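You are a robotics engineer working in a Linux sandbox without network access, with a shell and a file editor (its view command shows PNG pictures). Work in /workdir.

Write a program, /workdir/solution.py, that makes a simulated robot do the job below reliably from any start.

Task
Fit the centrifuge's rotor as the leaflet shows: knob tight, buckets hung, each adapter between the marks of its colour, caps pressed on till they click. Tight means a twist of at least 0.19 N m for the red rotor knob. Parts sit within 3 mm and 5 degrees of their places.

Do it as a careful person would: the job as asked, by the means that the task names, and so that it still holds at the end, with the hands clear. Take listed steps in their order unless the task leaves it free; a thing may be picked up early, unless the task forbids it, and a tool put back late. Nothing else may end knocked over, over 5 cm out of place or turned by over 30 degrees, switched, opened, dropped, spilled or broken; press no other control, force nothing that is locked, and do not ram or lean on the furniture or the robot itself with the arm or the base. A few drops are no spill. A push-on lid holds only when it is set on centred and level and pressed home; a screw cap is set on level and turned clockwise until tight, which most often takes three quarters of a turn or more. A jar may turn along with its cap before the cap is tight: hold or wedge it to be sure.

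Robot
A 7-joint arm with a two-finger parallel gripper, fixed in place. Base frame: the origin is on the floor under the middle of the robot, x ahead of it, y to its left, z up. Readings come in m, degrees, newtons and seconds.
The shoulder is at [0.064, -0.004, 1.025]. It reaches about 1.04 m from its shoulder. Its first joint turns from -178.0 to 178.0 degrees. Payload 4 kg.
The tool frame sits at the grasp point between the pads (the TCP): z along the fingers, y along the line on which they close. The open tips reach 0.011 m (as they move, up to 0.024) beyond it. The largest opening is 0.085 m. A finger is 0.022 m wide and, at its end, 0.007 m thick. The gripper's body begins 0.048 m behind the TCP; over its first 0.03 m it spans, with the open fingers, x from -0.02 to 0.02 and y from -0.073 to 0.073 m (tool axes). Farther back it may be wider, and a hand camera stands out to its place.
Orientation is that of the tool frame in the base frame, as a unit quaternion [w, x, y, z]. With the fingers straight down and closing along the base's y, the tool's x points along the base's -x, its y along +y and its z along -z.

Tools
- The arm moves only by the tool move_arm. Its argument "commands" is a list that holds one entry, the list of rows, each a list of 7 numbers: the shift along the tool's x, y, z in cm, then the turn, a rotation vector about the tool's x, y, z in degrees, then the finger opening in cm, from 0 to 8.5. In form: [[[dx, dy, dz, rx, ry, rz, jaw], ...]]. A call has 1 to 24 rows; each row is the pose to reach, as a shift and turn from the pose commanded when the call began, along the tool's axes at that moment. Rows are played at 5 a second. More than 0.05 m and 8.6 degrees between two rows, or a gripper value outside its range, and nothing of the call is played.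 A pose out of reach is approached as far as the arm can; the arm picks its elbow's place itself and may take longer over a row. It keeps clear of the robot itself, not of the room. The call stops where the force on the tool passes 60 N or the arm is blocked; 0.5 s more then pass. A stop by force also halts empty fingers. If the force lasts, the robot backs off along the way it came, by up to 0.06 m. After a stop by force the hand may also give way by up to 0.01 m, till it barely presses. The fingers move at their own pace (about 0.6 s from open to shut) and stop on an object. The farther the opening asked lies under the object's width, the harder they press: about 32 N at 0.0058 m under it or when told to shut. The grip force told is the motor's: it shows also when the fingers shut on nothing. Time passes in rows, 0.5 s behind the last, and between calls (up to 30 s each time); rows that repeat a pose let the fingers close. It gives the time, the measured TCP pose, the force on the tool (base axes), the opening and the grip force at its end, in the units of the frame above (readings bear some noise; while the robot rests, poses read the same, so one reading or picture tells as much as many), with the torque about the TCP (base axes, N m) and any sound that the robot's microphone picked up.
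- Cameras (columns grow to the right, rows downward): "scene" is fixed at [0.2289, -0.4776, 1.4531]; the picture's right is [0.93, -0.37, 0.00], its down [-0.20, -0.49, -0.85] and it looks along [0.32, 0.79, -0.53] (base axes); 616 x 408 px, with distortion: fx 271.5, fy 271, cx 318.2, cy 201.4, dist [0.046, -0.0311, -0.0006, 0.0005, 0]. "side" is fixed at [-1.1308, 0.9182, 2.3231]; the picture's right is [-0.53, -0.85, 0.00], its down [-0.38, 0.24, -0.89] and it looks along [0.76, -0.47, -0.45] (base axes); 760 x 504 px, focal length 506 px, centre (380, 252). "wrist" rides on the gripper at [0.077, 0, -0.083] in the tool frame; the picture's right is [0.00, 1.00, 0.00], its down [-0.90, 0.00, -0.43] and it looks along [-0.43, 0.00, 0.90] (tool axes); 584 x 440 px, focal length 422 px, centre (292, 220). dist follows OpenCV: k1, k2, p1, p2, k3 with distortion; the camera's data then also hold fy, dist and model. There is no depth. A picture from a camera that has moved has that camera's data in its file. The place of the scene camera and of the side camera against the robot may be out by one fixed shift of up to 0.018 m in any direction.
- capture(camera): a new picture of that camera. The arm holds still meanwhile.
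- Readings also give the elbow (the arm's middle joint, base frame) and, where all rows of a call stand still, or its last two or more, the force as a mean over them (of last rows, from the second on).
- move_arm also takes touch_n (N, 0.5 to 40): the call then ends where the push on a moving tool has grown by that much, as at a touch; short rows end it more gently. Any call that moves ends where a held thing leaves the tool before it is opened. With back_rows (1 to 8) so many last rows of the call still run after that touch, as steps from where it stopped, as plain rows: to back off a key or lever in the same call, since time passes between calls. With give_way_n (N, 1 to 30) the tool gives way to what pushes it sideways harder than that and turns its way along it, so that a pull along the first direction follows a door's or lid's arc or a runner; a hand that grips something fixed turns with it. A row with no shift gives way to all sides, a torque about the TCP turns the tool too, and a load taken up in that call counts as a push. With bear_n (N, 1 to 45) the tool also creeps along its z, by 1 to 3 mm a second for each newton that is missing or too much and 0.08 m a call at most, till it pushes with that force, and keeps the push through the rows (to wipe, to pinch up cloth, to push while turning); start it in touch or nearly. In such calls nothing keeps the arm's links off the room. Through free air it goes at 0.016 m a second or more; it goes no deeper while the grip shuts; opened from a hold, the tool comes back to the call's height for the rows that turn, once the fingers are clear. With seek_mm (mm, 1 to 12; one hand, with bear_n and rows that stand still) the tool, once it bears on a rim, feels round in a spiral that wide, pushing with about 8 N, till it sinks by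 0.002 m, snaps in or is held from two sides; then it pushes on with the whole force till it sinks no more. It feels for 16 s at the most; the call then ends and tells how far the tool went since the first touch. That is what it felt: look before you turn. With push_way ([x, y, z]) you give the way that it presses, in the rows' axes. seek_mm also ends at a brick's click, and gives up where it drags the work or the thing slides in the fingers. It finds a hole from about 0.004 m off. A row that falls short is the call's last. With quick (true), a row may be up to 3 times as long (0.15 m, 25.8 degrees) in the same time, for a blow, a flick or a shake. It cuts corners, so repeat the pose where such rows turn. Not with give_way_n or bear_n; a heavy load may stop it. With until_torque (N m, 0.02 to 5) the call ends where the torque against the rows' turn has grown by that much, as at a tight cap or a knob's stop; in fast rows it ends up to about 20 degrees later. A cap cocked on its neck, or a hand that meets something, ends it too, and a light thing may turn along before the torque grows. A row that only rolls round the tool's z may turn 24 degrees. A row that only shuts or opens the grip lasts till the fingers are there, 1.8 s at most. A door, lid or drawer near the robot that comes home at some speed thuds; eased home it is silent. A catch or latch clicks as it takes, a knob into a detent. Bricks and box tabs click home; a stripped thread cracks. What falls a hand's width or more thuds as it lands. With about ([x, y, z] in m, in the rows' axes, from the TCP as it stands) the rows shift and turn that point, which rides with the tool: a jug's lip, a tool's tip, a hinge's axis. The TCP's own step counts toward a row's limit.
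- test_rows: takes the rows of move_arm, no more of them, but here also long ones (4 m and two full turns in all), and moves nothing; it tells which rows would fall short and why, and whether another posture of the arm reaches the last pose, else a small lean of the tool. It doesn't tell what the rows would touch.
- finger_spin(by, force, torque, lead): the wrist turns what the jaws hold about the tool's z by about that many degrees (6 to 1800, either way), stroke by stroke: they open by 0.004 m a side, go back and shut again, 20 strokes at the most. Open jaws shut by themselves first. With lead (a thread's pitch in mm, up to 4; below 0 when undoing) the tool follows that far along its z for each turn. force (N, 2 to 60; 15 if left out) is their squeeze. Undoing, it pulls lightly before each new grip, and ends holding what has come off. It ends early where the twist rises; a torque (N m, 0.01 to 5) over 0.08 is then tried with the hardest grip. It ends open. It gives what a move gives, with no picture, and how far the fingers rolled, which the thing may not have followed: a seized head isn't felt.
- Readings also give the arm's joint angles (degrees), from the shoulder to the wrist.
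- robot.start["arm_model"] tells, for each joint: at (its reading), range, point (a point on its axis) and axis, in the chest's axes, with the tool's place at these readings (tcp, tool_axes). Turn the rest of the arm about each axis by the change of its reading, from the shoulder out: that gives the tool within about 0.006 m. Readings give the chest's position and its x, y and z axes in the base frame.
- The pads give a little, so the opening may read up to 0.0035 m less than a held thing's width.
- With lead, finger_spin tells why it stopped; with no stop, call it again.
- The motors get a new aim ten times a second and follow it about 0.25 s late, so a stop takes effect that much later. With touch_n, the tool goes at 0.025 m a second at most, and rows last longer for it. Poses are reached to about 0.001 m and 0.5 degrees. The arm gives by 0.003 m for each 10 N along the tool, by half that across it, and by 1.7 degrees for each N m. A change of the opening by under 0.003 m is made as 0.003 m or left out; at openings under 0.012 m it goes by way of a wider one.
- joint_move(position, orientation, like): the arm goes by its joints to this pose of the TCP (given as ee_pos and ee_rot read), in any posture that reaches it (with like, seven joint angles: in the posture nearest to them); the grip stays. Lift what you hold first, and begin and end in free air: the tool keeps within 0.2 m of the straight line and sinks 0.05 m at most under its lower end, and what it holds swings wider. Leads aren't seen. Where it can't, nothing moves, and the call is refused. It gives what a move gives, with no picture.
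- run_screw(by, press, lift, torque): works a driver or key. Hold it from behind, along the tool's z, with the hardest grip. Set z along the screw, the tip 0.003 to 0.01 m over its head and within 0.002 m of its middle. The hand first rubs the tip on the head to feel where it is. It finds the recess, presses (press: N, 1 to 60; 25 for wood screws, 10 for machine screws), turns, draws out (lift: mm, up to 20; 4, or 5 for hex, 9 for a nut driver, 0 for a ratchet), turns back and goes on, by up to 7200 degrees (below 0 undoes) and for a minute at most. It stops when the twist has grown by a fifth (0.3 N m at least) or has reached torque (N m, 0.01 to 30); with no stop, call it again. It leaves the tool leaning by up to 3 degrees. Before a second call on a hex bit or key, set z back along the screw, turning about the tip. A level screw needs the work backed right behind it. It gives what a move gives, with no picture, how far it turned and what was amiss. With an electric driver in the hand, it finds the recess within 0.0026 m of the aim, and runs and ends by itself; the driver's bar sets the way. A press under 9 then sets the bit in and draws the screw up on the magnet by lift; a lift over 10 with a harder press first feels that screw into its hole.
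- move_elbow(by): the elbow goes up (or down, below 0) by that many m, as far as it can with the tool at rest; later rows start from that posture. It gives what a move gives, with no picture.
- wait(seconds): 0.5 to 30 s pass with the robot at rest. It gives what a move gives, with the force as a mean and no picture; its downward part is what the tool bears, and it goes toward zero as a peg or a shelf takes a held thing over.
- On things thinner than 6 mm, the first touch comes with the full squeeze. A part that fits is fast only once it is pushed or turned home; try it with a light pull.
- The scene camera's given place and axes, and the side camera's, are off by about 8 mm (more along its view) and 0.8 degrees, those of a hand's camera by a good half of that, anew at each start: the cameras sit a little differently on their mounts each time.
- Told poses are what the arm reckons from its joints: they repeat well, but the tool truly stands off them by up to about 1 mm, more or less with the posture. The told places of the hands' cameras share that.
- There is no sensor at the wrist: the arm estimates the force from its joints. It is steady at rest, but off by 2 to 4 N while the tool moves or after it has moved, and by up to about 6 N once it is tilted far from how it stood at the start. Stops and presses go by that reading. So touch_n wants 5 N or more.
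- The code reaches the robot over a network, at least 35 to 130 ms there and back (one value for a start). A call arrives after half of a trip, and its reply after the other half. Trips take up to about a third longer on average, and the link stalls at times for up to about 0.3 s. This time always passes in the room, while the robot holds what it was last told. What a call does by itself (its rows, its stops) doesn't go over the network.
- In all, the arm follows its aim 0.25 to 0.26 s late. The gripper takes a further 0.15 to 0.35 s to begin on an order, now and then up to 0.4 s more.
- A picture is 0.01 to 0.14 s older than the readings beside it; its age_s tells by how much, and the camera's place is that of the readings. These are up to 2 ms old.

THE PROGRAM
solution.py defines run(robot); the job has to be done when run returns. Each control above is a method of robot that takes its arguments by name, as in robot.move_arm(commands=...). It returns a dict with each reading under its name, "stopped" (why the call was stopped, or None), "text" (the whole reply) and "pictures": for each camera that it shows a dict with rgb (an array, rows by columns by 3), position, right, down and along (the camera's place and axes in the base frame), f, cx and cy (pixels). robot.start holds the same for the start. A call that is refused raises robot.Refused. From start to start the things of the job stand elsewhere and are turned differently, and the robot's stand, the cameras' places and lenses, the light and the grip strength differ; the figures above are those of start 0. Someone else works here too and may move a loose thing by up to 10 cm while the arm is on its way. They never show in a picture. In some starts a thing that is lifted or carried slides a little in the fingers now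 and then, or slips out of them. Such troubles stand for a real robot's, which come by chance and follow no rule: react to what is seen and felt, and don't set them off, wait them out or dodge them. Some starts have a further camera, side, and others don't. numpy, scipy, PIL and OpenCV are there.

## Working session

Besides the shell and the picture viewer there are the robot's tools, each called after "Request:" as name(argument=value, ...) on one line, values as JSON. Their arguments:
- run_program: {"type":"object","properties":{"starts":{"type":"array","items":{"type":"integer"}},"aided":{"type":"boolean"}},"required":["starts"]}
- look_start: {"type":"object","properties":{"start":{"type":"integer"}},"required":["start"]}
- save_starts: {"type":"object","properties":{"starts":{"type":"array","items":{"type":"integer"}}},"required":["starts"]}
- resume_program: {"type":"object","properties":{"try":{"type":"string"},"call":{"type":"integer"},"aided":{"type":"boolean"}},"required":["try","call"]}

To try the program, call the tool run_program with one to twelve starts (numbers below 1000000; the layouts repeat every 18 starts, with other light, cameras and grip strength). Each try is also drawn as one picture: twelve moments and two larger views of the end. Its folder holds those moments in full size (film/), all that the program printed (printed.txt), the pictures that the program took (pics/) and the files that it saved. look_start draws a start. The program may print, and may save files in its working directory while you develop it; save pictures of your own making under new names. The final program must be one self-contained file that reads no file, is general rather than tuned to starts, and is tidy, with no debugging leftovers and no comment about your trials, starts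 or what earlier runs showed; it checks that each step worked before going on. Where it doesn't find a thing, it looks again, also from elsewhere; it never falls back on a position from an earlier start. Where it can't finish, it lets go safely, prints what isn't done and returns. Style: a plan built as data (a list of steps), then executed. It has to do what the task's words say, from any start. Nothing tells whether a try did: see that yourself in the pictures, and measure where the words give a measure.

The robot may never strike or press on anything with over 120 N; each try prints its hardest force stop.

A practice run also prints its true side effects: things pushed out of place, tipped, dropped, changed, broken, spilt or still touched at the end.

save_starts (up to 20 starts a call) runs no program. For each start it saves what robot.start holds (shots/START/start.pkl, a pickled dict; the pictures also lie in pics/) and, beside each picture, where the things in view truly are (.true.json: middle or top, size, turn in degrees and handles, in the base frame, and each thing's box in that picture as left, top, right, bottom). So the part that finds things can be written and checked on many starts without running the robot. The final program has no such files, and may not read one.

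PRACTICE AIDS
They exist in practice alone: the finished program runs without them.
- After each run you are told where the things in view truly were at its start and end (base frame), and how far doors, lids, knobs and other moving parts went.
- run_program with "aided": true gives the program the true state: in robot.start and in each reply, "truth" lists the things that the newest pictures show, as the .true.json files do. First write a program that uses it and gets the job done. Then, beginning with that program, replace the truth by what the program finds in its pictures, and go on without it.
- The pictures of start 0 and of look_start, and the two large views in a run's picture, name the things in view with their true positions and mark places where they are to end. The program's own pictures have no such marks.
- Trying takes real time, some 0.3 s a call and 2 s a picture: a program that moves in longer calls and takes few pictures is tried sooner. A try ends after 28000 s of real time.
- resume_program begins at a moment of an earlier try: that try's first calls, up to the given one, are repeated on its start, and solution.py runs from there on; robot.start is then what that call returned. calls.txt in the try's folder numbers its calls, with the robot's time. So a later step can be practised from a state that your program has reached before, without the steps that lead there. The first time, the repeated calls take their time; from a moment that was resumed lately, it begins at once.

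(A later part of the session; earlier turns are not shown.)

```bash
cd /workdir; wc -l src/*.py; cat src/00_head.py src/10_geometry.py src/20_hand.py src/25_arm.py
```

```text
   15 src/00_head.py
  102 src/10_geometry.py
   37 src/20_hand.py
  167 src/25_arm.py
  225 src/30_vision.py
  110 src/40_centrifuge.py
  271 src/50_parts.py
   67 src/60_scene.py
  232 src/70_planner.py
  464 src/80_job.py
   48 src/90_plan.py
 1738 total
"""Fit a swing-out rotor into a centrifuge: rotor, knob, buckets, adapters, caps."""

from collections import Counter
from contextlib import suppress
from copy import copy
from dataclasses import dataclass, replace
from functools import lru_cache
from itertools import combinations_with_replacement, islice, product

import cv2
import numpy as np
from numpy.linalg import inv, norm
from scipy.spatial.transform import Rotation


# ---------------------------------------------------------------- geometry
# A pose is a 4 x 4 matrix. Lengths are in metres, angles in degrees.

UP = np.array([0.0, 0.0, 1.0])


def pose_of(position=(0, 0, 0), axes=np.eye(3)):
    pose = np.eye(4)
    pose[:3, :3], pose[:3, 3] = axes, position
    return pose


def shift(x=0.0, y=0.0, z=0.0):
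    return pose_of((x, y, z))


def turn(axis, degrees):
    return pose_of(axes=Rotation.from_euler(axis, degrees, degrees=True).as_matrix())


def raised(pose, height):
    return shift(z=height) @ pose


def carry(pose, points):
    """Points given in the frame `pose`, expressed in its parent frame."""
    return np.asarray(points) @ pose[:3, :3].T + pose[:3, 3]


def within(pose, points):
    """Points given in the parent frame, expressed in the frame `pose`."""
    return (np.asarray(points) - pose[:3, 3]) @ pose[:3, :3]


def nudged(pose, step):
    """The pose after a shift and a turn (radians) along its own axes."""
    return pose @ pose_of(step[:3], Rotation.from_rotvec(step[3:]).as_matrix())


def between(a, b, share):
    spin = Rotation.from_matrix(a[:3, :3].T @ b[:3, :3]).as_rotvec()
    return nudged(a, share * np.r_[within(a, b[:3, 3]), spin])


def distance(a, b):
    return norm(a[:3, 3] - b[:3, 3])


def angle(a, b):
    return np.degrees(Rotation.from_matrix(a[:3, :3].T @ b[:3, :3]).magnitude())


def heading(vector):
    return np.degrees(np.arctan2(vector[1], vector[0]))


def tilt(pose):
    return np.degrees(np.arccos(np.clip(pose[2, 2], -1, 1)))


def wrapped(degrees, period=360):
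    return (degrees + period / 2) % period - period / 2


def circle(radius, height, count=48):
    """Points of a level circle and its anticlockwise direction at each."""
    a = np.arange(count) * 2 * np.pi / count
    outward = np.c_[np.cos(a), np.sin(a), np.zeros(count)]
    return outward * radius + UP * height, np.cross(UP, outward)


def rectangle(middle, half_x, half_y, count=6, share=0.7):
    """Points on the sides of a level rectangle and its anticlockwise direction at each."""
    outward = np.repeat(circle(1, 0, 4)[0], count, axis=0)
    along = np.cross(UP, outward)
    spread = np.tile(np.linspace(-share, share, count), 4)[:, None]
    return middle + (outward + spread * along) * [half_x, half_y, 0], along


def box_gap(points, low, high):
    """Signed distance of points from a box."""
    d = np.maximum(np.subtract(low, points), points - np.asarray(high))
    return norm(np.maximum(d, 0), axis=-1) + np.minimum(d.max(axis=-1), 0)


def cylinder_gap(points, radius, low, high):
    """Signed distance of points from a cylinder about the z axis."""
    flat = np.stack([np.hypot(points[..., 0], points[..., 1]), points[..., 2]], axis=-1)
    return box_gap(flat, (-radius, low), (radius, high))


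def box_corners(low, high):
    return np.array(list(product(*zip(low, high))))


def box_skin(low, high, spacing):
    """Points spread over the faces of a box."""
    ticks = [np.linspace(a, b, int(np.ceil((b - a) / spacing)) + 1) for a, b in zip(low, high)]
    grid = np.stack(np.meshgrid(*ticks), axis=-1).reshape(-1, 3)
    return grid[box_gap(grid, low, high) > -1e-6]


# ---------------------------------------------------------------- the hand

FULL_OPENING = 0.085
CAMERA_ON_TOOL = shift(0.0769, 0.0002, -0.0826) @ turn("y", -25.5) @ turn("z", 90)


def tip_reach(opening):
    """How far the finger tips stand beyond the TCP at this opening."""
    link = 0.05715
    return 0.024 - link + np.sqrt(link ** 2 - (opening / 2 - 0.0055) ** 2)


def finger_boxes(opening):
    """Pads, finger backs and knuckles as boxes in the tool frame."""
    tip, half = tip_reach(opening), opening / 2
    boxes = []
    for width, inner, outer, back, front in ((0.011, 0.0, 0.007, 0.0375, 0.0),
                                             (0.010, 0.007, 0.0135, 0.040, 0.006),
                                             (0.020, 0.0, 0.030, 0.075, 0.040)):
        for side in (1, -1):
            near, far = sorted((side * (half + inner), side * (half + outer)))
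            boxes.append(((-width, near, tip - back), (width, far, tip - front)))
    return boxes


@lru_cache
def hand_skin(opening):
    """Points spread over the fingers, the gripper's body and the cameras on it, in the tool frame."""
    body = (((-0.020, -0.068, -0.103), (0.020, 0.068, -0.050)),
            ((-0.056, -0.017, -0.120), (-0.033, 0.017, -0.084)),
            ((0.035, -0.021, -0.115), (0.100, 0.021, -0.078)),
            ((0.000, -0.045, -0.170), (0.082, 0.045, -0.135)))
    return np.vstack([box_skin(*box, 0.008) for box in finger_boxes(opening)[:4]]
                     + [box_skin(*box, 0.015) for box in (*finger_boxes(opening)[4:], *body)]
                     + [circle(0.040, z, 20)[0] for z in np.arange(-0.145, -0.1, 0.014)])


# ---------------------------------------------------------------- the arm

WRIST = -0.31 * UP          # in the tool frame
EASY_STRETCH, FULL_STRETCH = 0.715, 0.735
MAST_BEARING = 92           # beyond this angle of the first joint the elbow nears the robot's mast


class Setback(Exception):
    """A step went wrong in a way that a fresh look and another attempt may mend."""


class NoWay(Setback):
    """The arm cannot get to a pose."""


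class Kinematics:
    """The arm's geometry, from the model that the robot gives."""

    def __init__(self, start):
        model = start["arm_model"]
        chest = pose_of(start["chest position"], np.transpose(start["chest axes"]))
        self.zero, self.limits = np.array(model["at"]), np.array(model["range"])
        self.points, self.axes = carry(chest, model["point"]), np.array(model["axis"]) @ chest[:3, :3].T
        self.tool = chest @ pose_of(model["tcp"], np.transpose(model["tool_axes"]))
        self.shoulder = self.points[0] * [1, 1, 0]

    def forward(self, joints):
        """The tool's pose, and a point and the direction of each joint's axis."""
        motion, points, axes = np.eye(4), [], []
        spins = Rotation.from_rotvec(self.axes * np.radians(joints - self.zero)[:, None]).as_matrix()
        for point, axis, spin in zip(self.points, self.axes, spins):
            points.append(carry(motion, point))
            axes.append(motion[:3, :3] @ axis)
            motion = motion @ pose_of(point - spin @ point, spin)
        return motion @ self.tool, np.array(points), np.array(axes)

    def bearing(self, point):
        return heading(point - self.shoulder)

    def stretch(self, tool):
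        return norm(carry(tool, WRIST) - self.points[1])

    def eased(self, tool):
        """The pose, leaning towards the robot as much as it takes to be within easy reach."""
        pivot = pose_of(tool[:3, 3]) @ turn("z", self.bearing(tool[:3, 3]))
        leaning = (pivot @ turn("y", -lean) @ inv(pivot) @ tool for lean in range(0, 30, 2))
        return next((pose for pose in leaning if self.stretch(pose) < EASY_STRETCH), tool)

    def posture(self, tool):
        """Elbow-up joint angles that reach this pose with room to spare, or None."""
        bearing = self.bearing(carry(tool, WRIST))
        joints = np.array([bearing, 35, 0, 80, 0, 65, heading(tool[:3, 1]) - bearing + 90])
        used = [0, 1, 3, 4, 5, 6]
        for _ in range(25):
            now, points, axes = self.forward(joints)
            error = np.r_[tool[:3, 3] - now[:3, 3], 0.3 * Rotation.from_matrix(tool[:3, :3] @ now[:3, :3].T).as_rotvec()]
            if norm(error) < 2e-4:
                joints = wrapped(joints)
                inside = np.all((joints > self.limits[:, 0] + 5) & (joints < self.limits[:, 1] - 5))
                return joints if inside and joints[0] < MAST_BEARING and joints[3] > 14 and joints[5] > 12 else None
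            jacobian = np.r_[np.cross(axes, now[:3, 3] - points).T, 0.3 * axes.T][:, used]
            step = np.linalg.solve(jacobian.T @ jacobian + 1e-5 * np.eye(6), jacobian.T @ error)
            joints[used] += np.degrees(step) * min(1, 0.4 / abs(step).max())
        return None

    def links(self, joints):
        """Points along the middle of the forearm and the wrist."""
        tool, points, _ = self.forward(joints)
        return np.vstack([np.linspace(points[3], points[5], 12), np.linspace(points[5], carry(tool, -0.17 * UP), 8)])


class Arm:
    """Moves the tool to poses in the base frame and keeps the latest readings."""

    def __init__(self, robot):
        self.robot, self.reading = robot, robot.start
        self.aim, self.jaw, self.holding = self.pose, min(self.opening, FULL_OPENING), False
        self.heard = ""

    @property
    def pose(self):
        return pose_of(self.reading["ee_pos"], Rotation.from_quat(np.roll(self.reading["ee_rot"], -1)).as_matrix())

    @property
    def opening(self):
        return self.reading["grip_width"]

    @property
    def joints(self):
        return np.array(self.reading["joint angles"])

    @property
    def force(self):
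        return np.array(self.reading["force"])

    @property
    def twist(self):
        return self.reading["moment"][2]

    def note(self, reading, aim):
        """Take in a reply; true if the call ran to its end and the tool is on its aim."""
        self.reading = reading
        self.heard += str(reading.get("heard") or "")
        give = 0.004 + 0.001 * norm(self.force)
        arrived = not reading["stopped"] and distance(self.pose, aim) < give and angle(self.pose, aim) < 500 * give
        self.aim = aim if arrived else self.pose
        if self.holding and (self.opening < 0.01 or "left the tool" in str(reading["stopped"])):
            self.holding = False
            raise Setback("the part slipped out of the fingers")
        return arrived

    def follow(self, poses, **options):
        """Play the poses as rows; false if the arm stopped short."""
        for first in range(0, len(poses), 24):
            batch = poses[first:first + 24]
            steps = [inv(self.aim) @ pose for pose in batch]
            rows = [np.r_[100 * step[:3, 3], Rotation.from_matrix(step[:3, :3]).as_rotvec(degrees=True),
                          100 * self.jaw].tolist() for step in steps]
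            if not self.note(self.robot.move_arm(commands=[rows], **options), batch[-1]):
                return False
        return True

    def line(self, goal, speed=0.12, **options):
        """Go straight to a pose; false if the arm stopped short."""
        rows = int(max(distance(self.aim, goal) * 5 / speed, angle(self.aim, goal) / 6)) + 1
        return self.follow([between(self.aim, goal, (row + 1) / rows) for row in range(rows)], **options)

    def feel(self, goal, slack=0.002, force=7):
        """Go gently towards a pose; false if something stops the tool more than `slack` short of it."""
        for _ in range(3):
            start = self.aim
            if self.line(goal, 0.025, touch_n=force) or distance(self.aim, goal) < slack:
                return True
            if distance(self.aim, start) < 0.002:
                break
        return False

    def swing(self, goal, joints):
        """Go by the joints to a pose, in the given posture; false if the robot refuses."""
        orientation = np.roll(Rotation.from_matrix(goal[:3, :3]).as_quat(), 1)
        try:
            reading = self.robot.joint_move(position=goal[:3, 3].tolist(), orientation=orientation.tolist(),
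                                            like=joints.tolist())
        except self.robot.Refused:
            return False
        if not self.note(reading, goal):
            raise Setback("the arm was stopped on its way")
        return True

    def spin(self, degrees, torque, pitch):
        """Screw down what stands between the fingers; true once it resists with this torque."""
        self.reading = self.robot.finger_spin(by=degrees, force=20, torque=torque, lead=pitch)
        self.aim, self.jaw = self.pose, self.opening
        return "torque" in str(self.reading["stopped"])

    def open(self, width):
        if abs(width - self.jaw) > 0.001:
            self.holding, self.jaw = False, min(width, FULL_OPENING)
            self.follow([self.aim])

    def shut(self):
        self.open(0.0)

    def wait(self, seconds):
        self.note(self.robot.wait(seconds=seconds), self.aim)
```

```bash
cd /workdir; cat src/30_vision.py src/40_centrifuge.py
```

```text
# ---------------------------------------------------------------- pictures and edge fitting

# colour: (weights of red, green and blue that bring it out, hue in degrees, hue tolerance, least saturation)
COLOURS = {
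    "red": ((1.0, -0.7, -0.3), 352, 16, 0.45),
    "yellow": ((0.5, 0.5, -1.0), 53, 18, 0.42),
    "green": ((-0.8, 1.0, -0.2), 146, 20, 0.38),
    "blue": ((-1.0, 0.0, 1.0), 217, 16, 0.62),
}


@dataclass
class Edge:
    """Points of an edge and its direction at each; `shade` is stronger on the left of it."""
    points: np.ndarray
    along: np.ndarray
    shade: str
    faintest: float = 2.5       # the least step in the shade that counts as this edge


class View:
    """One picture of the wrist camera, with the camera's pose corrected by `mount`."""

    def __init__(self, picture, opening, mount):
        self.rgb = cv2.GaussianBlur(np.asarray(picture["rgb"], np.float32), (0, 0), 0.7)
        axes = np.c_[picture["right"], picture["down"], picture["along"]]
        self.told = pose_of(picture["position"], Rotation.from_matrix(axes).as_matrix())
        self.camera = self.told @ mount
        self.tool = self.told @ inv(CAMERA_ON_TOOL)
        self.focal = picture["f"]
        self.centre = np.array([picture["cx"], picture["cy"]]) - 0.5
        light = self.rgb.mean(axis=2)
        self.shades = {"light": light, "dark": -light, "either": light}
        for colour, (weights, *_) in COLOURS.items():
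            self.shades[colour] = self.rgb @ np.float32(weights)
        self.free, self.gap = np.zeros(self.rgb.shape[:2], np.uint8), None
        self.free[4:-4, 4:-4] = 1
        for box in finger_boxes(opening):
            self.cover(carry(self.tool, box_corners(*box)))

    def among(self, gap):
        """A copy that knows what hides what; `gap` gives the distance of points from the things around."""
        other = copy(self)
        other.free, other.gap = self.free.copy(), gap
        return other

    @property
    def eye(self):
        return self.camera[:3, 3]

    def project(self, points):
        local = within(self.camera, points)
        return local[..., :2] / np.maximum(local[..., 2:], 0.01) * self.focal + self.centre

    def on_level(self, pixels, height):
        """Where the rays through these pixels meet a level plane."""
        flat = (np.asarray(pixels) - self.centre) / self.focal
        rays = np.concatenate([flat, np.ones_like(flat[..., :1])], axis=-1) @ self.camera[:3, :3].T
        return self.eye + rays * (height - self.eye[2]) / np.minimum(rays[..., 2:], -0.05)

    def cover(self, points, margin=2):
        """Leave out the part of the picture that a convex body hides."""
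        hull = cv2.convexHull(np.round(self.project(points)).astype(np.int32))
        cv2.fillConvexPoly(self.free, hull, 0)
        cv2.polylines(self.free, [hull], True, 0, 2 * margin)

    def shows(self, points):
        shown = sample(self.free, self.project(points), cv2.INTER_NEAREST) > 0
        if self.gap and points.ndim == 2:
            shown &= in_sight(points, self.eye, self.gap)
        return shown

    def mask(self, colour):
        _, hue, tolerance, saturation = COLOURS[colour]
        h, s, v = cv2.split(cv2.cvtColor(self.rgb, cv2.COLOR_RGB2HSV))
        return ((abs(wrapped(h - hue)) < tolerance) & (s > saturation) & (s * v > 12)).astype(np.uint8)


def in_sight(points, eye, gap):
    """Which points have nothing between them and the eye."""
    rays = (eye - points) / norm(eye - points, axis=1, keepdims=True)
    lengths = np.geomspace(0.032, norm(eye - points[0]) + 0.03, 48) - 0.03
    return gap(points + rays * lengths[:, None, None]).min(axis=0) > 0


def sample(image, pixels, method=cv2.INTER_LINEAR):
    grid = np.float32(pixels).reshape(-1, pixels.shape[-2], 2)
    return cv2.remap(image, grid, None, method).reshape(pixels.shape[:-1])


def match_edges(view, pose, edges, reach):
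    """Seek the edges of a body at `pose` within `reach` pixels.

    For each edge point in view this gives the point, the pixels that it moves across its edge
    per metre along the base axes, and how far off the edge was seen (NaN if it was not).
    """
    steps = np.arange(-reach - 0.75, reach + 0.8, 0.25)
    rows = [np.zeros((0, 7))]
    for edge in edges:
        points = carry(pose, edge.points)
        shown = view.shows(points) if len(points) else []
        if not np.any(shown):
            continue
        points, along = points[shown], edge.along[shown] @ pose[:3, :3].T
        pixels = view.project(points)
        motion = (view.project(points[:, None] + 1e-5 * np.eye(3)) - pixels[:, None]) / 1e-5
        across = np.einsum("ni,nij->nj", along, motion)[:, ::-1] * [-1, 1]
        across /= norm(across, axis=1, keepdims=True) + 1e-12
        profile = sample(view.shades[edge.shade], pixels[:, None] + across[:, None] * steps[:, None])
        drop = profile[:, :-4] - profile[:, 4:]
        if edge.shade == "either":
            drop = abs(drop)
        each, best = np.arange(len(points)), drop[:, 1:-1].argmax(axis=1) + 1
        before, peak, after = (drop[each, best + k] for k in (-1, 0, 1))
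        offset = steps[best + 2] + 0.125 * (before - after) / np.minimum(before - 2 * peak + after, -1e-6)
        offset[(peak < edge.faintest) | (peak < before) | (peak < after)] = np.nan
        rows.append(np.c_[points, np.einsum("nij,nj->ni", motion, across), offset])
    rows = np.vstack(rows)
    return rows[:, :3], rows[:, 3:6], rows[:, 6]


def sensitivity(pose, points, gain):
    """Pixels of edge motion for each of the six ways of nudging `pose`."""
    return np.c_[gain @ pose[:3, :3], np.cross(points - pose[:3, 3], gain) @ pose[:3, :3]]


def robust_step(jacobian, offsets, so_far, spread, scale):
    """Least squares step that ignores stray edges and keeps the unknowns within about `spread`."""
    seen = np.isfinite(offsets)
    jacobian, offsets = jacobian[seen] * spread, offsets[seen]
    step, weights = np.zeros(len(spread)), np.ones(len(offsets))
    for _ in range(6):
        weighted = jacobian.T * weights
        step = np.linalg.solve(weighted @ jacobian + np.eye(len(spread)), weighted @ offsets - so_far / spread)
        weights = 1 / (1 + ((offsets - jacobian @ step) / scale) ** 2)
    return step * spread


def leeway(millimetres, degrees):
    """How far a pose may be off, along and about its own three axes."""
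    return np.r_[np.broadcast_to(millimetres, 3) / 1000, np.radians(np.broadcast_to(degrees, 3))] + 1e-7


def agreement(views, outline, pose):
    """The share of a body's edges that the views show where `pose` puts them."""
    shares = []
    for view in views:
        edges = outline(view, pose)
        offsets = match_edges(view, pose, edges, 2)[2]
        shares.append((np.sum(abs(offsets) < 1), max(len(offsets), 0.45 * sum(len(e.points) for e in edges))))
    return np.divide(*np.sum(shares, axis=0))


def evidence(views, outline, pose):
    """By how many the edge points that speak for a pose outnumber those that speak against it."""
    offsets = np.concatenate([match_edges(view, pose, outline(view, pose), 2)[2] for view in views])
    return np.sum(2 / (1 + np.nan_to_num(offsets, nan=3) ** 2) - 1)


def fit_pose(views, outline, guess, spread, pivot=None, reaches=(6, 4, 2, 1.5)):
    """Fit the edges given by `outline(view, pose)` to the views; gives the pose and its agreement.

    `spread` is the leeway along and about the axes of `pivot`, by default the body's own frame.
    """
    pivot = guess if pivot is None else pivot
    total, pose = np.zeros(6), guess
    for reach in reaches:
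        matches = [match_edges(view, pose, outline(view, pose), reach) for view in views]
        points, gain, offsets = (np.concatenate(column) for column in zip(*matches))
        total += robust_step(sensitivity(nudged(pivot, total), points, gain), offsets, total, spread, reach / 4)
        pose = nudged(pivot, total) @ inv(pivot) @ guess
    return pose, agreement(views, outline, pose)


def fit_mount(views, outline, guess):
    """From views of one fixed body, find how the camera truly sits on the hand, and the body's pose."""
    spread = np.concatenate([leeway(5, 0.6), leeway(20, (0, 0, 5))] + [leeway(0.3, 0.04)] * len(views))
    total = np.zeros(len(spread))
    for reach in (28, 20, 14, 10, 20, 14, 10, 7, 4, 2.5, 1.5, 1.5):
        pose, blocks, offsets = nudged(guess, total[6:12]), [], []
        for index, view in enumerate(views):
            own = slice(12 + 6 * index, 18 + 6 * index)
            view.camera = nudged(view.told, total[:6] + total[own])
            points, gain, offset = match_edges(view, pose, outline(view, pose), reach)
            block = np.zeros((len(points), len(spread)))
            block[:, :6] = block[:, own] = -sensitivity(view.camera, points, gain)
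            block[:, 6:12] = sensitivity(pose, points, gain)
            blocks.append(block)
            offsets.append(offset)
        total += robust_step(np.vstack(blocks), np.concatenate(offsets), total, spread, reach / 4)
    return nudged(np.eye(4), total[:6]), nudged(guess, total[6:12])


def plan_view(view, image, middle, half, cell):
    """The image redrawn from above on the level of `middle`; also where it is valid, and each cell's place."""
    ticks = np.arange(-half, half + cell / 2, cell)
    places = middle + np.stack([*np.meshgrid(ticks, ticks), np.zeros((len(ticks),) * 2)], axis=-1)
    pixels = view.project(places)
    return sample(image, pixels), np.float32(sample(view.free, pixels, cv2.INTER_NEAREST)), places


def stencil_mean(image, valid, stencil):
    """Mean of the image over a stencil laid around each cell; NaN where most of the stencil is out of view."""
    total, count = (cv2.filter2D(layer, -1, np.float32(stencil / stencil.sum()), borderType=cv2.BORDER_CONSTANT)
                    for layer in (image * valid, valid))
    return np.where(count > 0.5, total / np.maximum(count, 0.5), np.nan)


def ring_mean(image, valid, inner, outer):
    ticks = np.arange(-int(outer), int(outer) + 1)
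    radius = np.hypot(*np.meshgrid(ticks, ticks))
    return stencil_mean(image, valid, (radius >= inner) & (radius <= outer))


def peaks(score, places, least, apart, most):
    """The places of the highest scores, no two of them nearer than `apart`."""
    score = np.nan_to_num(score, nan=-np.inf)
    for _ in range(most):
        best = np.unravel_index(score.argmax(), score.shape)
        if score[best] < least:
            return
        yield places[best]
        score[norm(places - places[best], axis=-1) < apart] = -np.inf


# ---------------------------------------------------------------- the centrifuge
# Its frame lies on the bench under the spindle, with x towards the lid's hinge.

HOUSING_HALF, HOUSING_TOP = 0.135, 0.150
BOWL_RADIUS, BOWL_FLOOR = 0.120, 0.035
CONE_RADIUS, SHOULDER, KEY_TOP, STUD_TOP = 0.032, 0.092, 0.1045, 0.134
LID_OPEN, LID_LOW = 115, 10
LID_BOX = ((-0.020, -0.137, 0.0), (0.005, 0.137, 0.275))
HANDLE_BAR, HANDLE_HALVES = np.array([-0.010, 0.0, 0.300]), np.array([0.008, 0.05, 0.010])
LEAFLET_LENGTH, LEAFLET_HALF, LEAFLET_SLOPE, EASEL_DEPTH = 0.297, 0.21, 60, 0.195
BENCH_HEIGHTS = np.arange(0.62, 0.87, 0.02)


def lid_pose(degrees):
    """The frame of the lid when it is open this far, with z from the hinge to the handle."""
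    return shift(0.137, 0, 0.169) @ turn("y", degrees - 90)


def centrifuge_gap(points, lid):
    """Distance of points, given in its frame, from the centrifuge, its two anchors and its lid."""
    mirrored = np.stack([points[..., 0], abs(points[..., 1]), points[..., 2]], axis=-1)
    block = box_gap(points, (-HOUSING_HALF, -HOUSING_HALF, -1), (HOUSING_HALF, HOUSING_HALF, HOUSING_TOP))
    on_lid = within(lid_pose(lid), points)
    return np.min([np.maximum(block, -cylinder_gap(points, BOWL_RADIUS, BOWL_FLOOR, 1)),
                   cylinder_gap(points, CONE_RADIUS, 0, 0.05), cylinder_gap(points, 0.02, 0, SHOULDER),
                   box_gap(mirrored, (0.084, 0, -1), (0.118, 0.167, 0.03)),
                   box_gap(on_lid, *LID_BOX), box_gap(on_lid - HANDLE_BAR, -HANDLE_HALVES, HANDLE_HALVES)], axis=0)


def leaflet_gap(points):
    """Distance of points, given in its frame, from the leaflet on its easel."""
    return np.maximum(box_gap(points, (0, -LEAFLET_HALF, -1), (EASEL_DEPTH, LEAFLET_HALF, 0.9 * LEAFLET_LENGTH)),
                      within(turn("y", -LEAFLET_SLOPE), points)[..., 2]) - 0.003


def housing_outline(view, pose):
    """The foot of the cone and those top edges of the housing that stand against the bench."""
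    points, along = rectangle(UP * (HOUSING_TOP - 0.0022), HOUSING_HALF, HOUSING_HALF, 16)
    outward = np.cross(along, UP)
    keep = (outward @ within(pose, view.eye) < HOUSING_HALF - 0.01) & (outward[:, 0] < 0.5)
    return [Edge(*circle(CONE_RADIUS, BOWL_FLOOR), "dark"), Edge(points[keep], along[keep], "light")]


def spindle_outline(view, pose):
    """The housing together with the spindle's key and the tip of its stud."""
    return housing_outline(view, pose) + [Edge(*rectangle(UP * KEY_TOP, 0.006, 0.009), "light"),
                                          Edge(*circle(0.003, STUD_TOP, 16), "light")]


def find_centrifuge(views):
    """Find the black cone in its bowl, the white square around it and the side with the blue lid."""
    rim = rectangle(UP * HOUSING_TOP, HOUSING_HALF - 0.008, HOUSING_HALF - 0.008, 12)[0]
    around = rectangle(UP * HOUSING_TOP, HOUSING_HALF + 0.008, HOUSING_HALF + 0.008, 12)[0]
    best, best_share = None, 0.55
    for view in views:
        light, level = view.shades["light"], BENCH_HEIGHTS.mean() + BOWL_FLOOR
        flat, valid, places = plan_view(view, light, view.on_level(view.centre, level), 0.2, 0.004)
        darkness = 1 - ring_mean(flat, valid, 0, 8) / (ring_mean(flat, valid, 10, 16) + 1)

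        def contrast(pose):
            inside, outside = (sample(light, view.project(carry(pose, ring))) for ring in (rim, around))
            return np.sum(np.minimum(inside - outside, 60) * view.shows(carry(pose, around)))

        for place in peaks(darkness, places, 0.35, 0.06, 3):
            guesses = [pose_of(view.on_level(view.project(place), bench + BOWL_FLOOR) - UP * BOWL_FLOOR)
                       @ turn("z", yaw) for bench in BENCH_HEIGHTS for yaw in range(0, 90, 3)]
            guess = max(guesses, key=contrast)
            guess = max((guess @ turn("z", yaw) for yaw in (0, 90, 180, 270)), key=lambda g: lid_blue(views, g))
            pose, share = fit_pose([view], housing_outline, guess, leeway(20, (0, 0, 5)), reaches=(10, 7, 4, 2))
            pose, share = fit_pose([view], housing_outline, pose, leeway(5, 1))
            if share > best_share:
                best, best_share = pose_of(pose[:3, 3]) @ turn("z", heading(pose[:3, 0])), share
    return best


def lid_blue(views, pose):
    """How much of the place where the lid would stand looks blue."""
    points = carry(pose @ lid_pose(LID_OPEN), [(-0.02, y, z) for y in np.linspace(-0.1, 0.1, 9) for z in (0.02, 0.04, 0.06)])
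    count = 0
    for view in views:
        blue, light = (sample(view.shades[shade], view.project(points)) for shade in ("blue", "light"))
        count += np.sum((blue > 0.4 * light) & view.shows(points))
    return count



def leaflet_border(margin):
    """Points round the leaflet and the way along them; its frame lies in the middle of its lower edge."""
    face = shift(z=0.003) @ turn("y", -LEAFLET_SLOPE) @ shift(LEAFLET_LENGTH / 2)
    points, along = rectangle(np.zeros(3), LEAFLET_LENGTH / 2 + margin, LEAFLET_HALF + margin, 14, 0.95)
    return carry(face, points), along @ face[:3, :3].T


def find_leaflet(view, centrifuge):
    """The pose of the white sheet that stands behind the parts, or None."""
    paper, rings = view.rgb.min(axis=2), np.array([leaflet_border(margin)[0] for margin in (-0.008, 0.006)])
    places = carry(centrifuge, list(product(np.arange(0.1, 0.45, 0.006), np.arange(0.15, 0.6, 0.008), [0])))
    best, best_score = None, 2.5
    for yaw in range(-40, 41, 2):
        axes = (centrifuge @ turn("z", yaw))[:3, :3]
        points = (rings @ axes.T)[:, None] + places[:, None]
        inside, outside = sample(paper, view.project(points))
        scores = np.sum(np.clip(inside / (outside + 5) - 1, -0.3, 0.3) * view.shows(points).all(axis=0), axis=1)
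        if scores.max() > best_score:
            best, best_score = pose_of(places[scores.argmax()], axes), scores.max()
    LOG("   leaflet", best_score)
    if best is None:
        return None
    return fit_pose([view], lambda *_: [Edge(*leaflet_border(0), "light")], best, leeway((8, 8, 0), (0, 0, 2)))[0]
```

```bash
cd /workdir; cat src/50_parts.py src/60_scene.py
```

```text
# ---------------------------------------------------------------- the parts
# A part's frame lies in the middle of its foot, with z along its axis.

@dataclass(frozen=True)
class Shape:
    colour: str
    profile: tuple      # (radius, height) of the circles that bound it
    mouth: tuple        # (radius, height) of its opening
    tips_at: float      # the height down to which the finger tips take it

    @property
    def radius(self):
        return max(radius for radius, _ in self.profile)

    @property
    def height(self):
        return self.profile[-1][1]


ADAPTER_PROFILE = ((0.0169, 0.0), (0.0184, 0.0015), (0.0184, 0.086))
SHAPES = {
    "rotor": Shape(None, ((0.018, 0.0), (0.018, 0.030)), (0.0046, 0.030), 0.018),
    "knob": Shape("red", ((0.008, 0.0), (0.0159, 0.007), (0.0159, 0.020)), (0.00415, 0.020), 0.004),
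    "bucket": Shape(None, ((0.020, 0.0), (0.022, 0.002), (0.022, 0.076)), (0.0192, 0.0742), 0.061),
    "blue adapter": Shape("blue", ADAPTER_PROFILE, (0.0145, 0.0855), 0.074),
    "yellow adapter": Shape("yellow", ADAPTER_PROFILE, (0.0085, 0.0855), 0.074),
    "cap": Shape("green", ((0.0254, 0.0), (0.0255, 0.024), (0.0235, 0.026)), (0.0225, 0.0), 0.004),
}
FLANGE_RADIUS, FLANGE_TOP = 0.025, 0.069
PIN_RADIUS, PIN_HEIGHT, PIN_END = 0.003, 0.052, 0.031
ARM_INNER, ARM_OUTER, ARM_END, ARM_TOP = 0.0235, 0.0315, 0.075, 0.016
NOTCH_RADIUS, NOTCH_FLOOR = 0.062, 0.007
MARK_MIDDLE, MARK_HALVES = (0.0435, 0.0275), (0.00955, 0.00355)
LEAST_AGREEMENT = {"rotor": 0.7, "knob": 0.72, "bucket": 0.5, "blue adapter": 0.7, "yellow adapter": 0.7, "cap": 0.6}
SEAT_COLOURS = ("yellow", "blue", "yellow", "blue")


def silhouette(view, pose, profile, shade, count=64):
    """The outer contour of a convex round body as this view shows it."""
    points = np.vstack([circle(radius, height, 60)[0] for radius, height in profile])
    pixels = view.project(carry(pose, points))
    hull = cv2.convexHull(np.float32(pixels), clockwise=True, returnPoints=False).ravel()
    hull = np.r_[hull, hull[0]]
    length = np.r_[0, np.cumsum(norm(np.diff(pixels[hull], axis=0), axis=1))]
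    here, ahead = (np.stack([np.interp((np.arange(count) + lead) / count * length[-1], length, column)
                             for column in points[hull].T], axis=1) for lead in (0, 0.1))
    return Edge(here, (ahead - here) / (norm(ahead - here, axis=1, keepdims=True) + 1e-12), shade)


def mark_poses():
    """Colour and pose, in the rotor's frame, of the eight marks."""
    return [(colour, turn("z", 90 * seat) @ shift(MARK_MIDDLE[0], side * MARK_MIDDLE[1], ARM_TOP))
            for seat, colour in enumerate(SEAT_COLOURS) for side in (1, -1)]


@lru_cache
def rotor_edges():
    points, along = rectangle(np.zeros(3), *MARK_HALVES, 4)
    edges = [Edge(*circle(*SHAPES["rotor"].mouth, 24), "dark")]
    for shade in ("yellow", "blue"):
        marks = [mark for colour, mark in mark_poses() if colour == shade]
        edges.append(Edge(np.vstack([carry(mark, points) for mark in marks]),
                          np.vstack([along @ mark[:3, :3].T for mark in marks]), shade))
    return edges


def outline_of(kind):
    """The function that lists the edges which a part of this kind shows."""
    shape = SHAPES[kind]

    def outline(view, pose):
        if kind == "rotor":
            return rotor_edges()
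        radius, height = shape.mouth
        side = 1 if height > 0 else -1
        eye = within(pose, view.eye) - UP * height
        edges = [silhouette(view, pose, shape.profile, shape.colour or "either", 64 if shape.colour else 40)]
        if kind == "bucket" and eye[2] > 0.88 * norm(eye):
            edges = [Edge(*circle(FLANGE_RADIUS, FLANGE_TOP - 0.001), "light")]
        elif kind == "bucket" and abs(pose[2, 2]) < 0.5:
            points, along = circle(FLANGE_RADIUS, FLANGE_TOP - 0.0025 * (eye[2] < 0), 96)
            facing = points[:, :2] @ eye[:2] > 0.4 * FLANGE_RADIUS * norm(eye[:2])
            edges.append(Edge(points[facing], along[facing], "either", 9))
        if side * eye[2] > 0.4 * norm(eye):
            points, along = circle(radius, height, 24 if shape.colour else 64)
            edges.append(Edge(points, -side * along, shape.colour or "light"))
        return edges

    return outline


@dataclass(eq=False)
class Part:
    kind: str
    pose: np.ndarray
    sure: bool = True       # false until a part that has turned up somewhere new was looked at closely

    @property
    def middle(self):
        return carry(self.pose, UP * SHAPES[self.kind].height / 2)

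    @property
    def skin(self):
        return carry(self.pose, skin_of(self.kind))

    def gap(self, points):
        """Distance of points from this part."""
        shape, local = SHAPES[self.kind], within(self.pose, points)
        gaps = [cylinder_gap(local, shape.radius, 0, shape.height)]
        if self.kind == "rotor":
            folded = np.concatenate([np.sort(abs(local[..., :2])), local[..., 2:]], axis=-1)
            gaps += [box_gap(folded, (ARM_INNER, -1, 0), (ARM_OUTER, ARM_END, ARM_TOP)),
                     box_gap(folded, (-1, -1, 0), (ARM_OUTER, ARM_OUTER, ARM_TOP))]
        elif self.kind == "bucket":
            gaps += [cylinder_gap(local, FLANGE_RADIUS, FLANGE_TOP - 0.0025, FLANGE_TOP),
                     cylinder_gap((local - UP * PIN_HEIGHT)[..., [0, 2, 1]], PIN_RADIUS, -PIN_END, PIN_END)]
        return np.min(gaps, axis=0)


@lru_cache
def skin_of(kind):
    """Points spread over a part's surface."""
    shape = SHAPES[kind]
    points = [circle(shape.radius, height, 20)[0] for height in np.linspace(0, shape.height, 6)]
    if kind == "rotor":
        arm = box_skin((-ARM_END, ARM_INNER, 0), (ARM_END, ARM_OUTER, ARM_TOP), 0.016)
        points += [carry(turn("z", 90 * seat), arm) for seat in range(4)]
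    elif kind == "bucket":
        points += [circle(FLANGE_RADIUS, FLANGE_TOP, 20)[0], [(0, y, PIN_HEIGHT) for y in (PIN_END, -PIN_END)]]
    return np.vstack(points)


def resting(kind, stance):
    """The part's pose over the point of a level surface that lies under its middle."""
    lean = {"upright": 0, "lying": 87.5 if kind == "bucket" else 90, "inverted": 180}[stance]
    pose = turn("y", lean) @ shift(z=-SHAPES[kind].height / 2)
    return raised(pose, -carry(pose, skin_of(kind))[:, 2].min())


def settle(views, kind, guess):
    """Fit a part that rests on a level surface; gives its pose and the agreement."""
    middle = Part(kind, guess).middle
    can_turn = kind == "rotor" or abs(guess[2, 2]) < 0.9
    pose, share = fit_pose(views, outline_of(kind), guess, leeway((4, 4, 0.8), (0, 0, 6 * can_turn)), pose_of(middle))
    pose = raised(pose, (guess - pose)[2, 3])
    if kind == "bucket" and not can_turn:
        turned, contrast = pin_direction(views, pose)
        return (turned, share) if contrast > 0.33 else (pose, share - 0.15)
    return pose, share


def propped_fits(views, part):
    """Fits of a part that may lean on something, to views from two sides."""
    outline, fits = outline_of(part.kind), []
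    for lean, yaw in product((25, 60, 90, 120, 155), range(0, 360, 45)):
        middle = pose_of(part.middle) @ turn("z", yaw) @ turn("y", lean) @ turn("z", heading(part.pose[:3, 0]) - yaw)
        guess = middle @ shift(z=-SHAPES[part.kind].height / 2)
        fits.append(fit_pose(views, outline, guess, leeway(10, 15), middle, (16, 12, 8, 5, 3, 2, 1.5)))
    return fits


def pin_direction(views, pose):
    """Turn a bucket's pose about its axis onto its bright pins; also gives how clearly they show."""
    yaws = np.arange(0.0, 360.0, 1.0)
    strips = [[(x, y, PIN_HEIGHT) for x in xs for y in (0.024, 0.026, 0.028, 0.030)]
              for xs in ((-0.002, 0, 0.002), (-0.006, -0.005, -0.004), (0.004, 0.005, 0.006))]
    local = np.einsum("aij,snj->sani", Rotation.from_euler("z", yaws[:, None], degrees=True).as_matrix(), strips)
    total, count = np.zeros(len(yaws)), np.zeros(len(yaws))
    for view in views:
        eye, points = within(pose, view.eye), carry(pose, local)
        shown = view.shows(points)
        for radius, height in ((FLANGE_RADIUS, FLANGE_TOP - 0.002), SHAPES["bucket"].profile[-1]):
            crossing = local + (eye - local) * (height - PIN_HEIGHT) / (eye[2] - PIN_HEIGHT)
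            shown &= norm(crossing[..., :2], axis=-1) > radius + 0.001
        pin, left, right = sample(view.shades["light"], view.project(points))
        total += np.sum((np.tanh((pin - left) / 25) + np.tanh((pin - right) / 25)) / 2 * shown.all(axis=0), axis=1)
        count += np.sum(shown.all(axis=0), axis=1)
    score = total.reshape(2, -1).sum(axis=0) / (count.reshape(2, -1).sum(axis=0) + 3)
    near = score.argmax() + np.arange(-10, 11)
    weights = np.maximum(score[near % 180] - 0.6 * score.max(), 1e-9)
    return pose @ turn("z", wrapped(np.average(near, weights=weights), 180)), score.max()


def colour_guesses(view, kind, level):
    """Poses in which a coloured part on this level would best fill the largest patch of its colour."""
    shape = SHAPES[kind]
    mask = view.mask(shape.colour) & view.free
    scale = view.focal / (view.eye[2] - level)
    stances = [resting(kind, "upright"), resting(kind, "inverted")]
    stances += [turn("z", yaw) @ resting(kind, "lying") for yaw in range(0, 360, 10)]
    _, labels, stats, _ = cv2.connectedComponentsWithStats(mask)
    area = stats[labels, cv2.CC_STAT_AREA] / (scale ** 2 * 2 * shape.radius * shape.height)
    mask[(area < 0.2) | (area > 12)] = 0
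    signed = np.float32(view.free) * (2.0 * np.float32(mask) - 1)
    thickness = cv2.distanceTransform(cv2.morphologyEx(mask, cv2.MORPH_CLOSE, np.ones((9, 9))), cv2.DIST_L2, 5)
    half = int(scale * (shape.height + 2 * shape.radius))
    for _ in range(6):
        _, thickest, _, seed = cv2.minMaxLoc(thickness)
        if thickest < 0.005 * scale:
            return
        around = cv2.getRectSubPix(signed, (2 * half + 1,) * 2, seed)
        guesses = []
        for stance in stances:
            middle = Part(kind, stance).middle
            pose = pose_of(view.on_level(seed, level + middle[2]) - middle) @ stance
            hull = cv2.convexHull(np.int32(np.round(view.project(Part(kind, pose).skin) - seed + half)))
            stencil = cv2.fillConvexPoly(np.zeros_like(around), hull, 1.0)
            _, overlap, _, best = cv2.minMaxLoc(cv2.filter2D(around, -1, stencil, borderType=cv2.BORDER_CONSTANT))
            place = view.on_level(np.add(seed, best) - half, level + middle[2]) - middle
            guesses.append((overlap, pose_of(place) @ stance))
        guesses = guesses[:2] + sorted(guesses[2:], key=lambda guess: -guess[0])[:3]
        yield [pose for _, pose in guesses]
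        filled = view.project(Part(kind, max(guesses, key=lambda guess: guess[0])[1]).skin)
        cv2.fillConvexPoly(thickness, cv2.convexHull(np.int32(filled)), 0)
        cv2.circle(thickness, seed, int(thickest) + 2, 0, -1)


def rotor_guesses(view, level):
    """Poses in which the rotor's marks would fall on patches of their colours."""
    masks = {colour: view.mask(colour) & view.free for colour in ("yellow", "blue")}
    scale = view.focal / (view.eye[2] - level)
    guesses = []
    for colour, mask in masks.items():
        for contour in cv2.findContours(mask, cv2.RETR_EXTERNAL, cv2.CHAIN_APPROX_NONE)[0]:
            if not 30e-6 < cv2.contourArea(contour) / scale ** 2 < 250e-6:
                continue
            patch = view.on_level(contour[:, 0], level + ARM_TOP)
            yaw = heading(np.linalg.svd(patch - patch.mean(axis=0))[2][0])
            guesses += [pose_of(patch.mean(axis=0)) @ turn("z", yaw + off) @ inv(mark)
                        for own, mark in mark_poses()[:4] if own == colour for off in (0, 180, -5, 5, 175, 185)]

    def hits(pose):
        return sum(sample(masks[colour], view.project((pose @ mark)[None, :3, 3]))[0] for colour, mark in mark_poses())

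    yield [pose for pose in sorted(guesses, key=hits)[-3:] if hits(pose) >= 4]


def bucket_guesses(view, level):
    """Places where a standing bucket's bright ring shows, then those where a lying one's bright side does."""
    top, rest = SHAPES["bucket"].mouth[1], resting("bucket", "lying")
    reach, white = min(0.3, view.eye[2] - level - top), view.rgb.min(axis=2)
    light, valid, places = plan_view(view, white, view.on_level(view.centre, level + top), reach, 0.001)
    ring, inside, outside = (ring_mean(light, valid, *radii) for radii in ((19.5, 22), (15, 18), (28, 32)))
    for place in peaks(1 - np.maximum(inside, outside) / (ring + 10), places, 0.25, 0.04, 6):
        yield [pose_of(place - UP * top)]
    light, valid, places = plan_view(view, white, view.on_level(view.centre, level + FLANGE_RADIUS), reach, 0.002)
    millimetres, yaws, scores = np.arange(-52, 53, 2), range(0, 180, 10), []
    for yaw in yaws:
        spots = (millimetres + 1j * millimetres[:, None]) * np.exp(-1j * np.radians(yaw))
        beyond = np.maximum(abs(spots.real) - 38, abs(spots.imag) - 21)
        inside = stencil_mean(light, valid, abs(beyond + 6) < 4)
        outside = [stencil_mean(light, valid, (abs(beyond - 5) < 4) & (side * spots.imag > 0)) for side in (1, -1)]
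        scores.append(np.nan_to_num(1 - np.maximum(*outside) / (inside + 1)))
    for place in peaks(np.max(scores, axis=0) * (view.gap(places) > 0.015), places, 0.2, 0.05, 5):
        yaw = yaws[np.array(scores)[:, np.all(places == place, axis=-1)].argmax()]
        yield [pose_of(place - UP * FLANGE_RADIUS) @ turn("z", yaw + flip) @ rest for flip in (0, 180)]


def find_parts(view, kind, level):
    """Parts of one kind that rest on this level, in plain view."""
    if SHAPES[kind].colour:
        groups = colour_guesses(view, kind, level)
    else:
        groups = (rotor_guesses if kind == "rotor" else bucket_guesses)(view, level)
    for guesses in groups:
        fits = [settle([view], kind, guess) for guess in guesses]
        if fits:
            pose, share = max(fits, key=lambda fit: evidence([view], outline_of(kind), fit[0]) + 3 * fit[0][2, 2])
            yield Part(kind, pose, sure=False), share


# ---------------------------------------------------------------- what stands where

ROOMY, TIGHT = 0.012, 0.002
BENCH_FRONT = 0.2           # how far the bench reaches in front of the spindle


class Scene:
    """The centrifuge, the leaflet, the parts fitted so far and the loose parts."""

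    def __init__(self, centrifuge, kinds):
        self.centrifuge, self.bench = centrifuge, centrifuge[2, 3]
        self.lid, self.leaflet = LID_OPEN, None
        self.wanted = Counter(kinds)
        self.loose, self.fitted = [], {}
        self.clear_spots = []       # places of the bench where parts can be put down
        self.phantoms = []          # places where something only looked like a part
        self.lenience = 0.0         # how much poorer a likeness is worth a closer look

    def missing(self):
        return self.wanted - Counter(part.kind for part in self.loose)

    def edgewards(self, part):
        """How much nearer than the spindle a part is to the bench's front edge."""
        return max(0.0, -within(self.centrifuge, part.middle)[0])

    def gap(self, points, ignore=None):
        """Room around points. Room towards the bench and the fitted parts, which are well known, counts more."""
        gaps = [centrifuge_gap(within(self.centrifuge, points), self.lid), 5 * (points[..., 2] - self.bench - 0.001)]
        if self.leaflet is not None:
            gaps.append(leaflet_gap(within(self.leaflet, points)))
        low, high = points.reshape(-1, 3).min(axis=0), points.reshape(-1, 3).max(axis=0)
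        for parts, worth in ((self.loose, 1), (self.fitted.values(), 4)):
            gaps += [worth * part.gap(points) for part in parts
                     if part is not ignore and box_gap(part.middle, low, high) < 0.1]
        return np.min(gaps, axis=0)

    def sight(self, view, part=None):
        """The view, knowing what may hide this part."""
        return view.among(lambda points: self.gap(points, part))

    def notice(self, view):
        """Bring the loose parts up to date with a picture: confirm, strike off, then search for the rest."""
        seen, hidden = [], []
        for part in self.loose:
            sight = self.sight(view, part)
            shown = sight.shows(part.skin).mean()
            pose, share = settle([sight], part.kind, part.pose) if shown > 0.5 else (None, 0)
            if share > LEAST_AGREEMENT[part.kind] - 0.1:
                part.pose = pose if shown > 0.7 else part.pose
                seen.append(part)
            elif shown < 0.7:
                hidden.append(part)
        self.loose = seen
        for kind in self.missing() if view.eye[2] > self.bench + 0.15 and view.camera[2, 2] < -0.7 else ():
            sight = self.sight(view)
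            for part in seen:
                if part.kind == kind:
                    sight.cover(part.skin)
            for part, share in sorted(find_parts(sight, kind, self.bench), key=lambda find: -find[1]):
                if (share > LEAST_AGREEMENT[kind] - self.lenience and sight.shows(part.skin).mean() > 0.7
                        and self.edgewards(part) < BENCH_FRONT
                        and all(norm((part.middle - phantom)[:2]) > 0.025 for phantom in self.phantoms)):
                    self.loose.append(part)
        self.loose += [part for part in hidden if self.missing()[part.kind]
                       and all(norm(part.middle - other.middle) > 0.03 for other in self.loose)]
```

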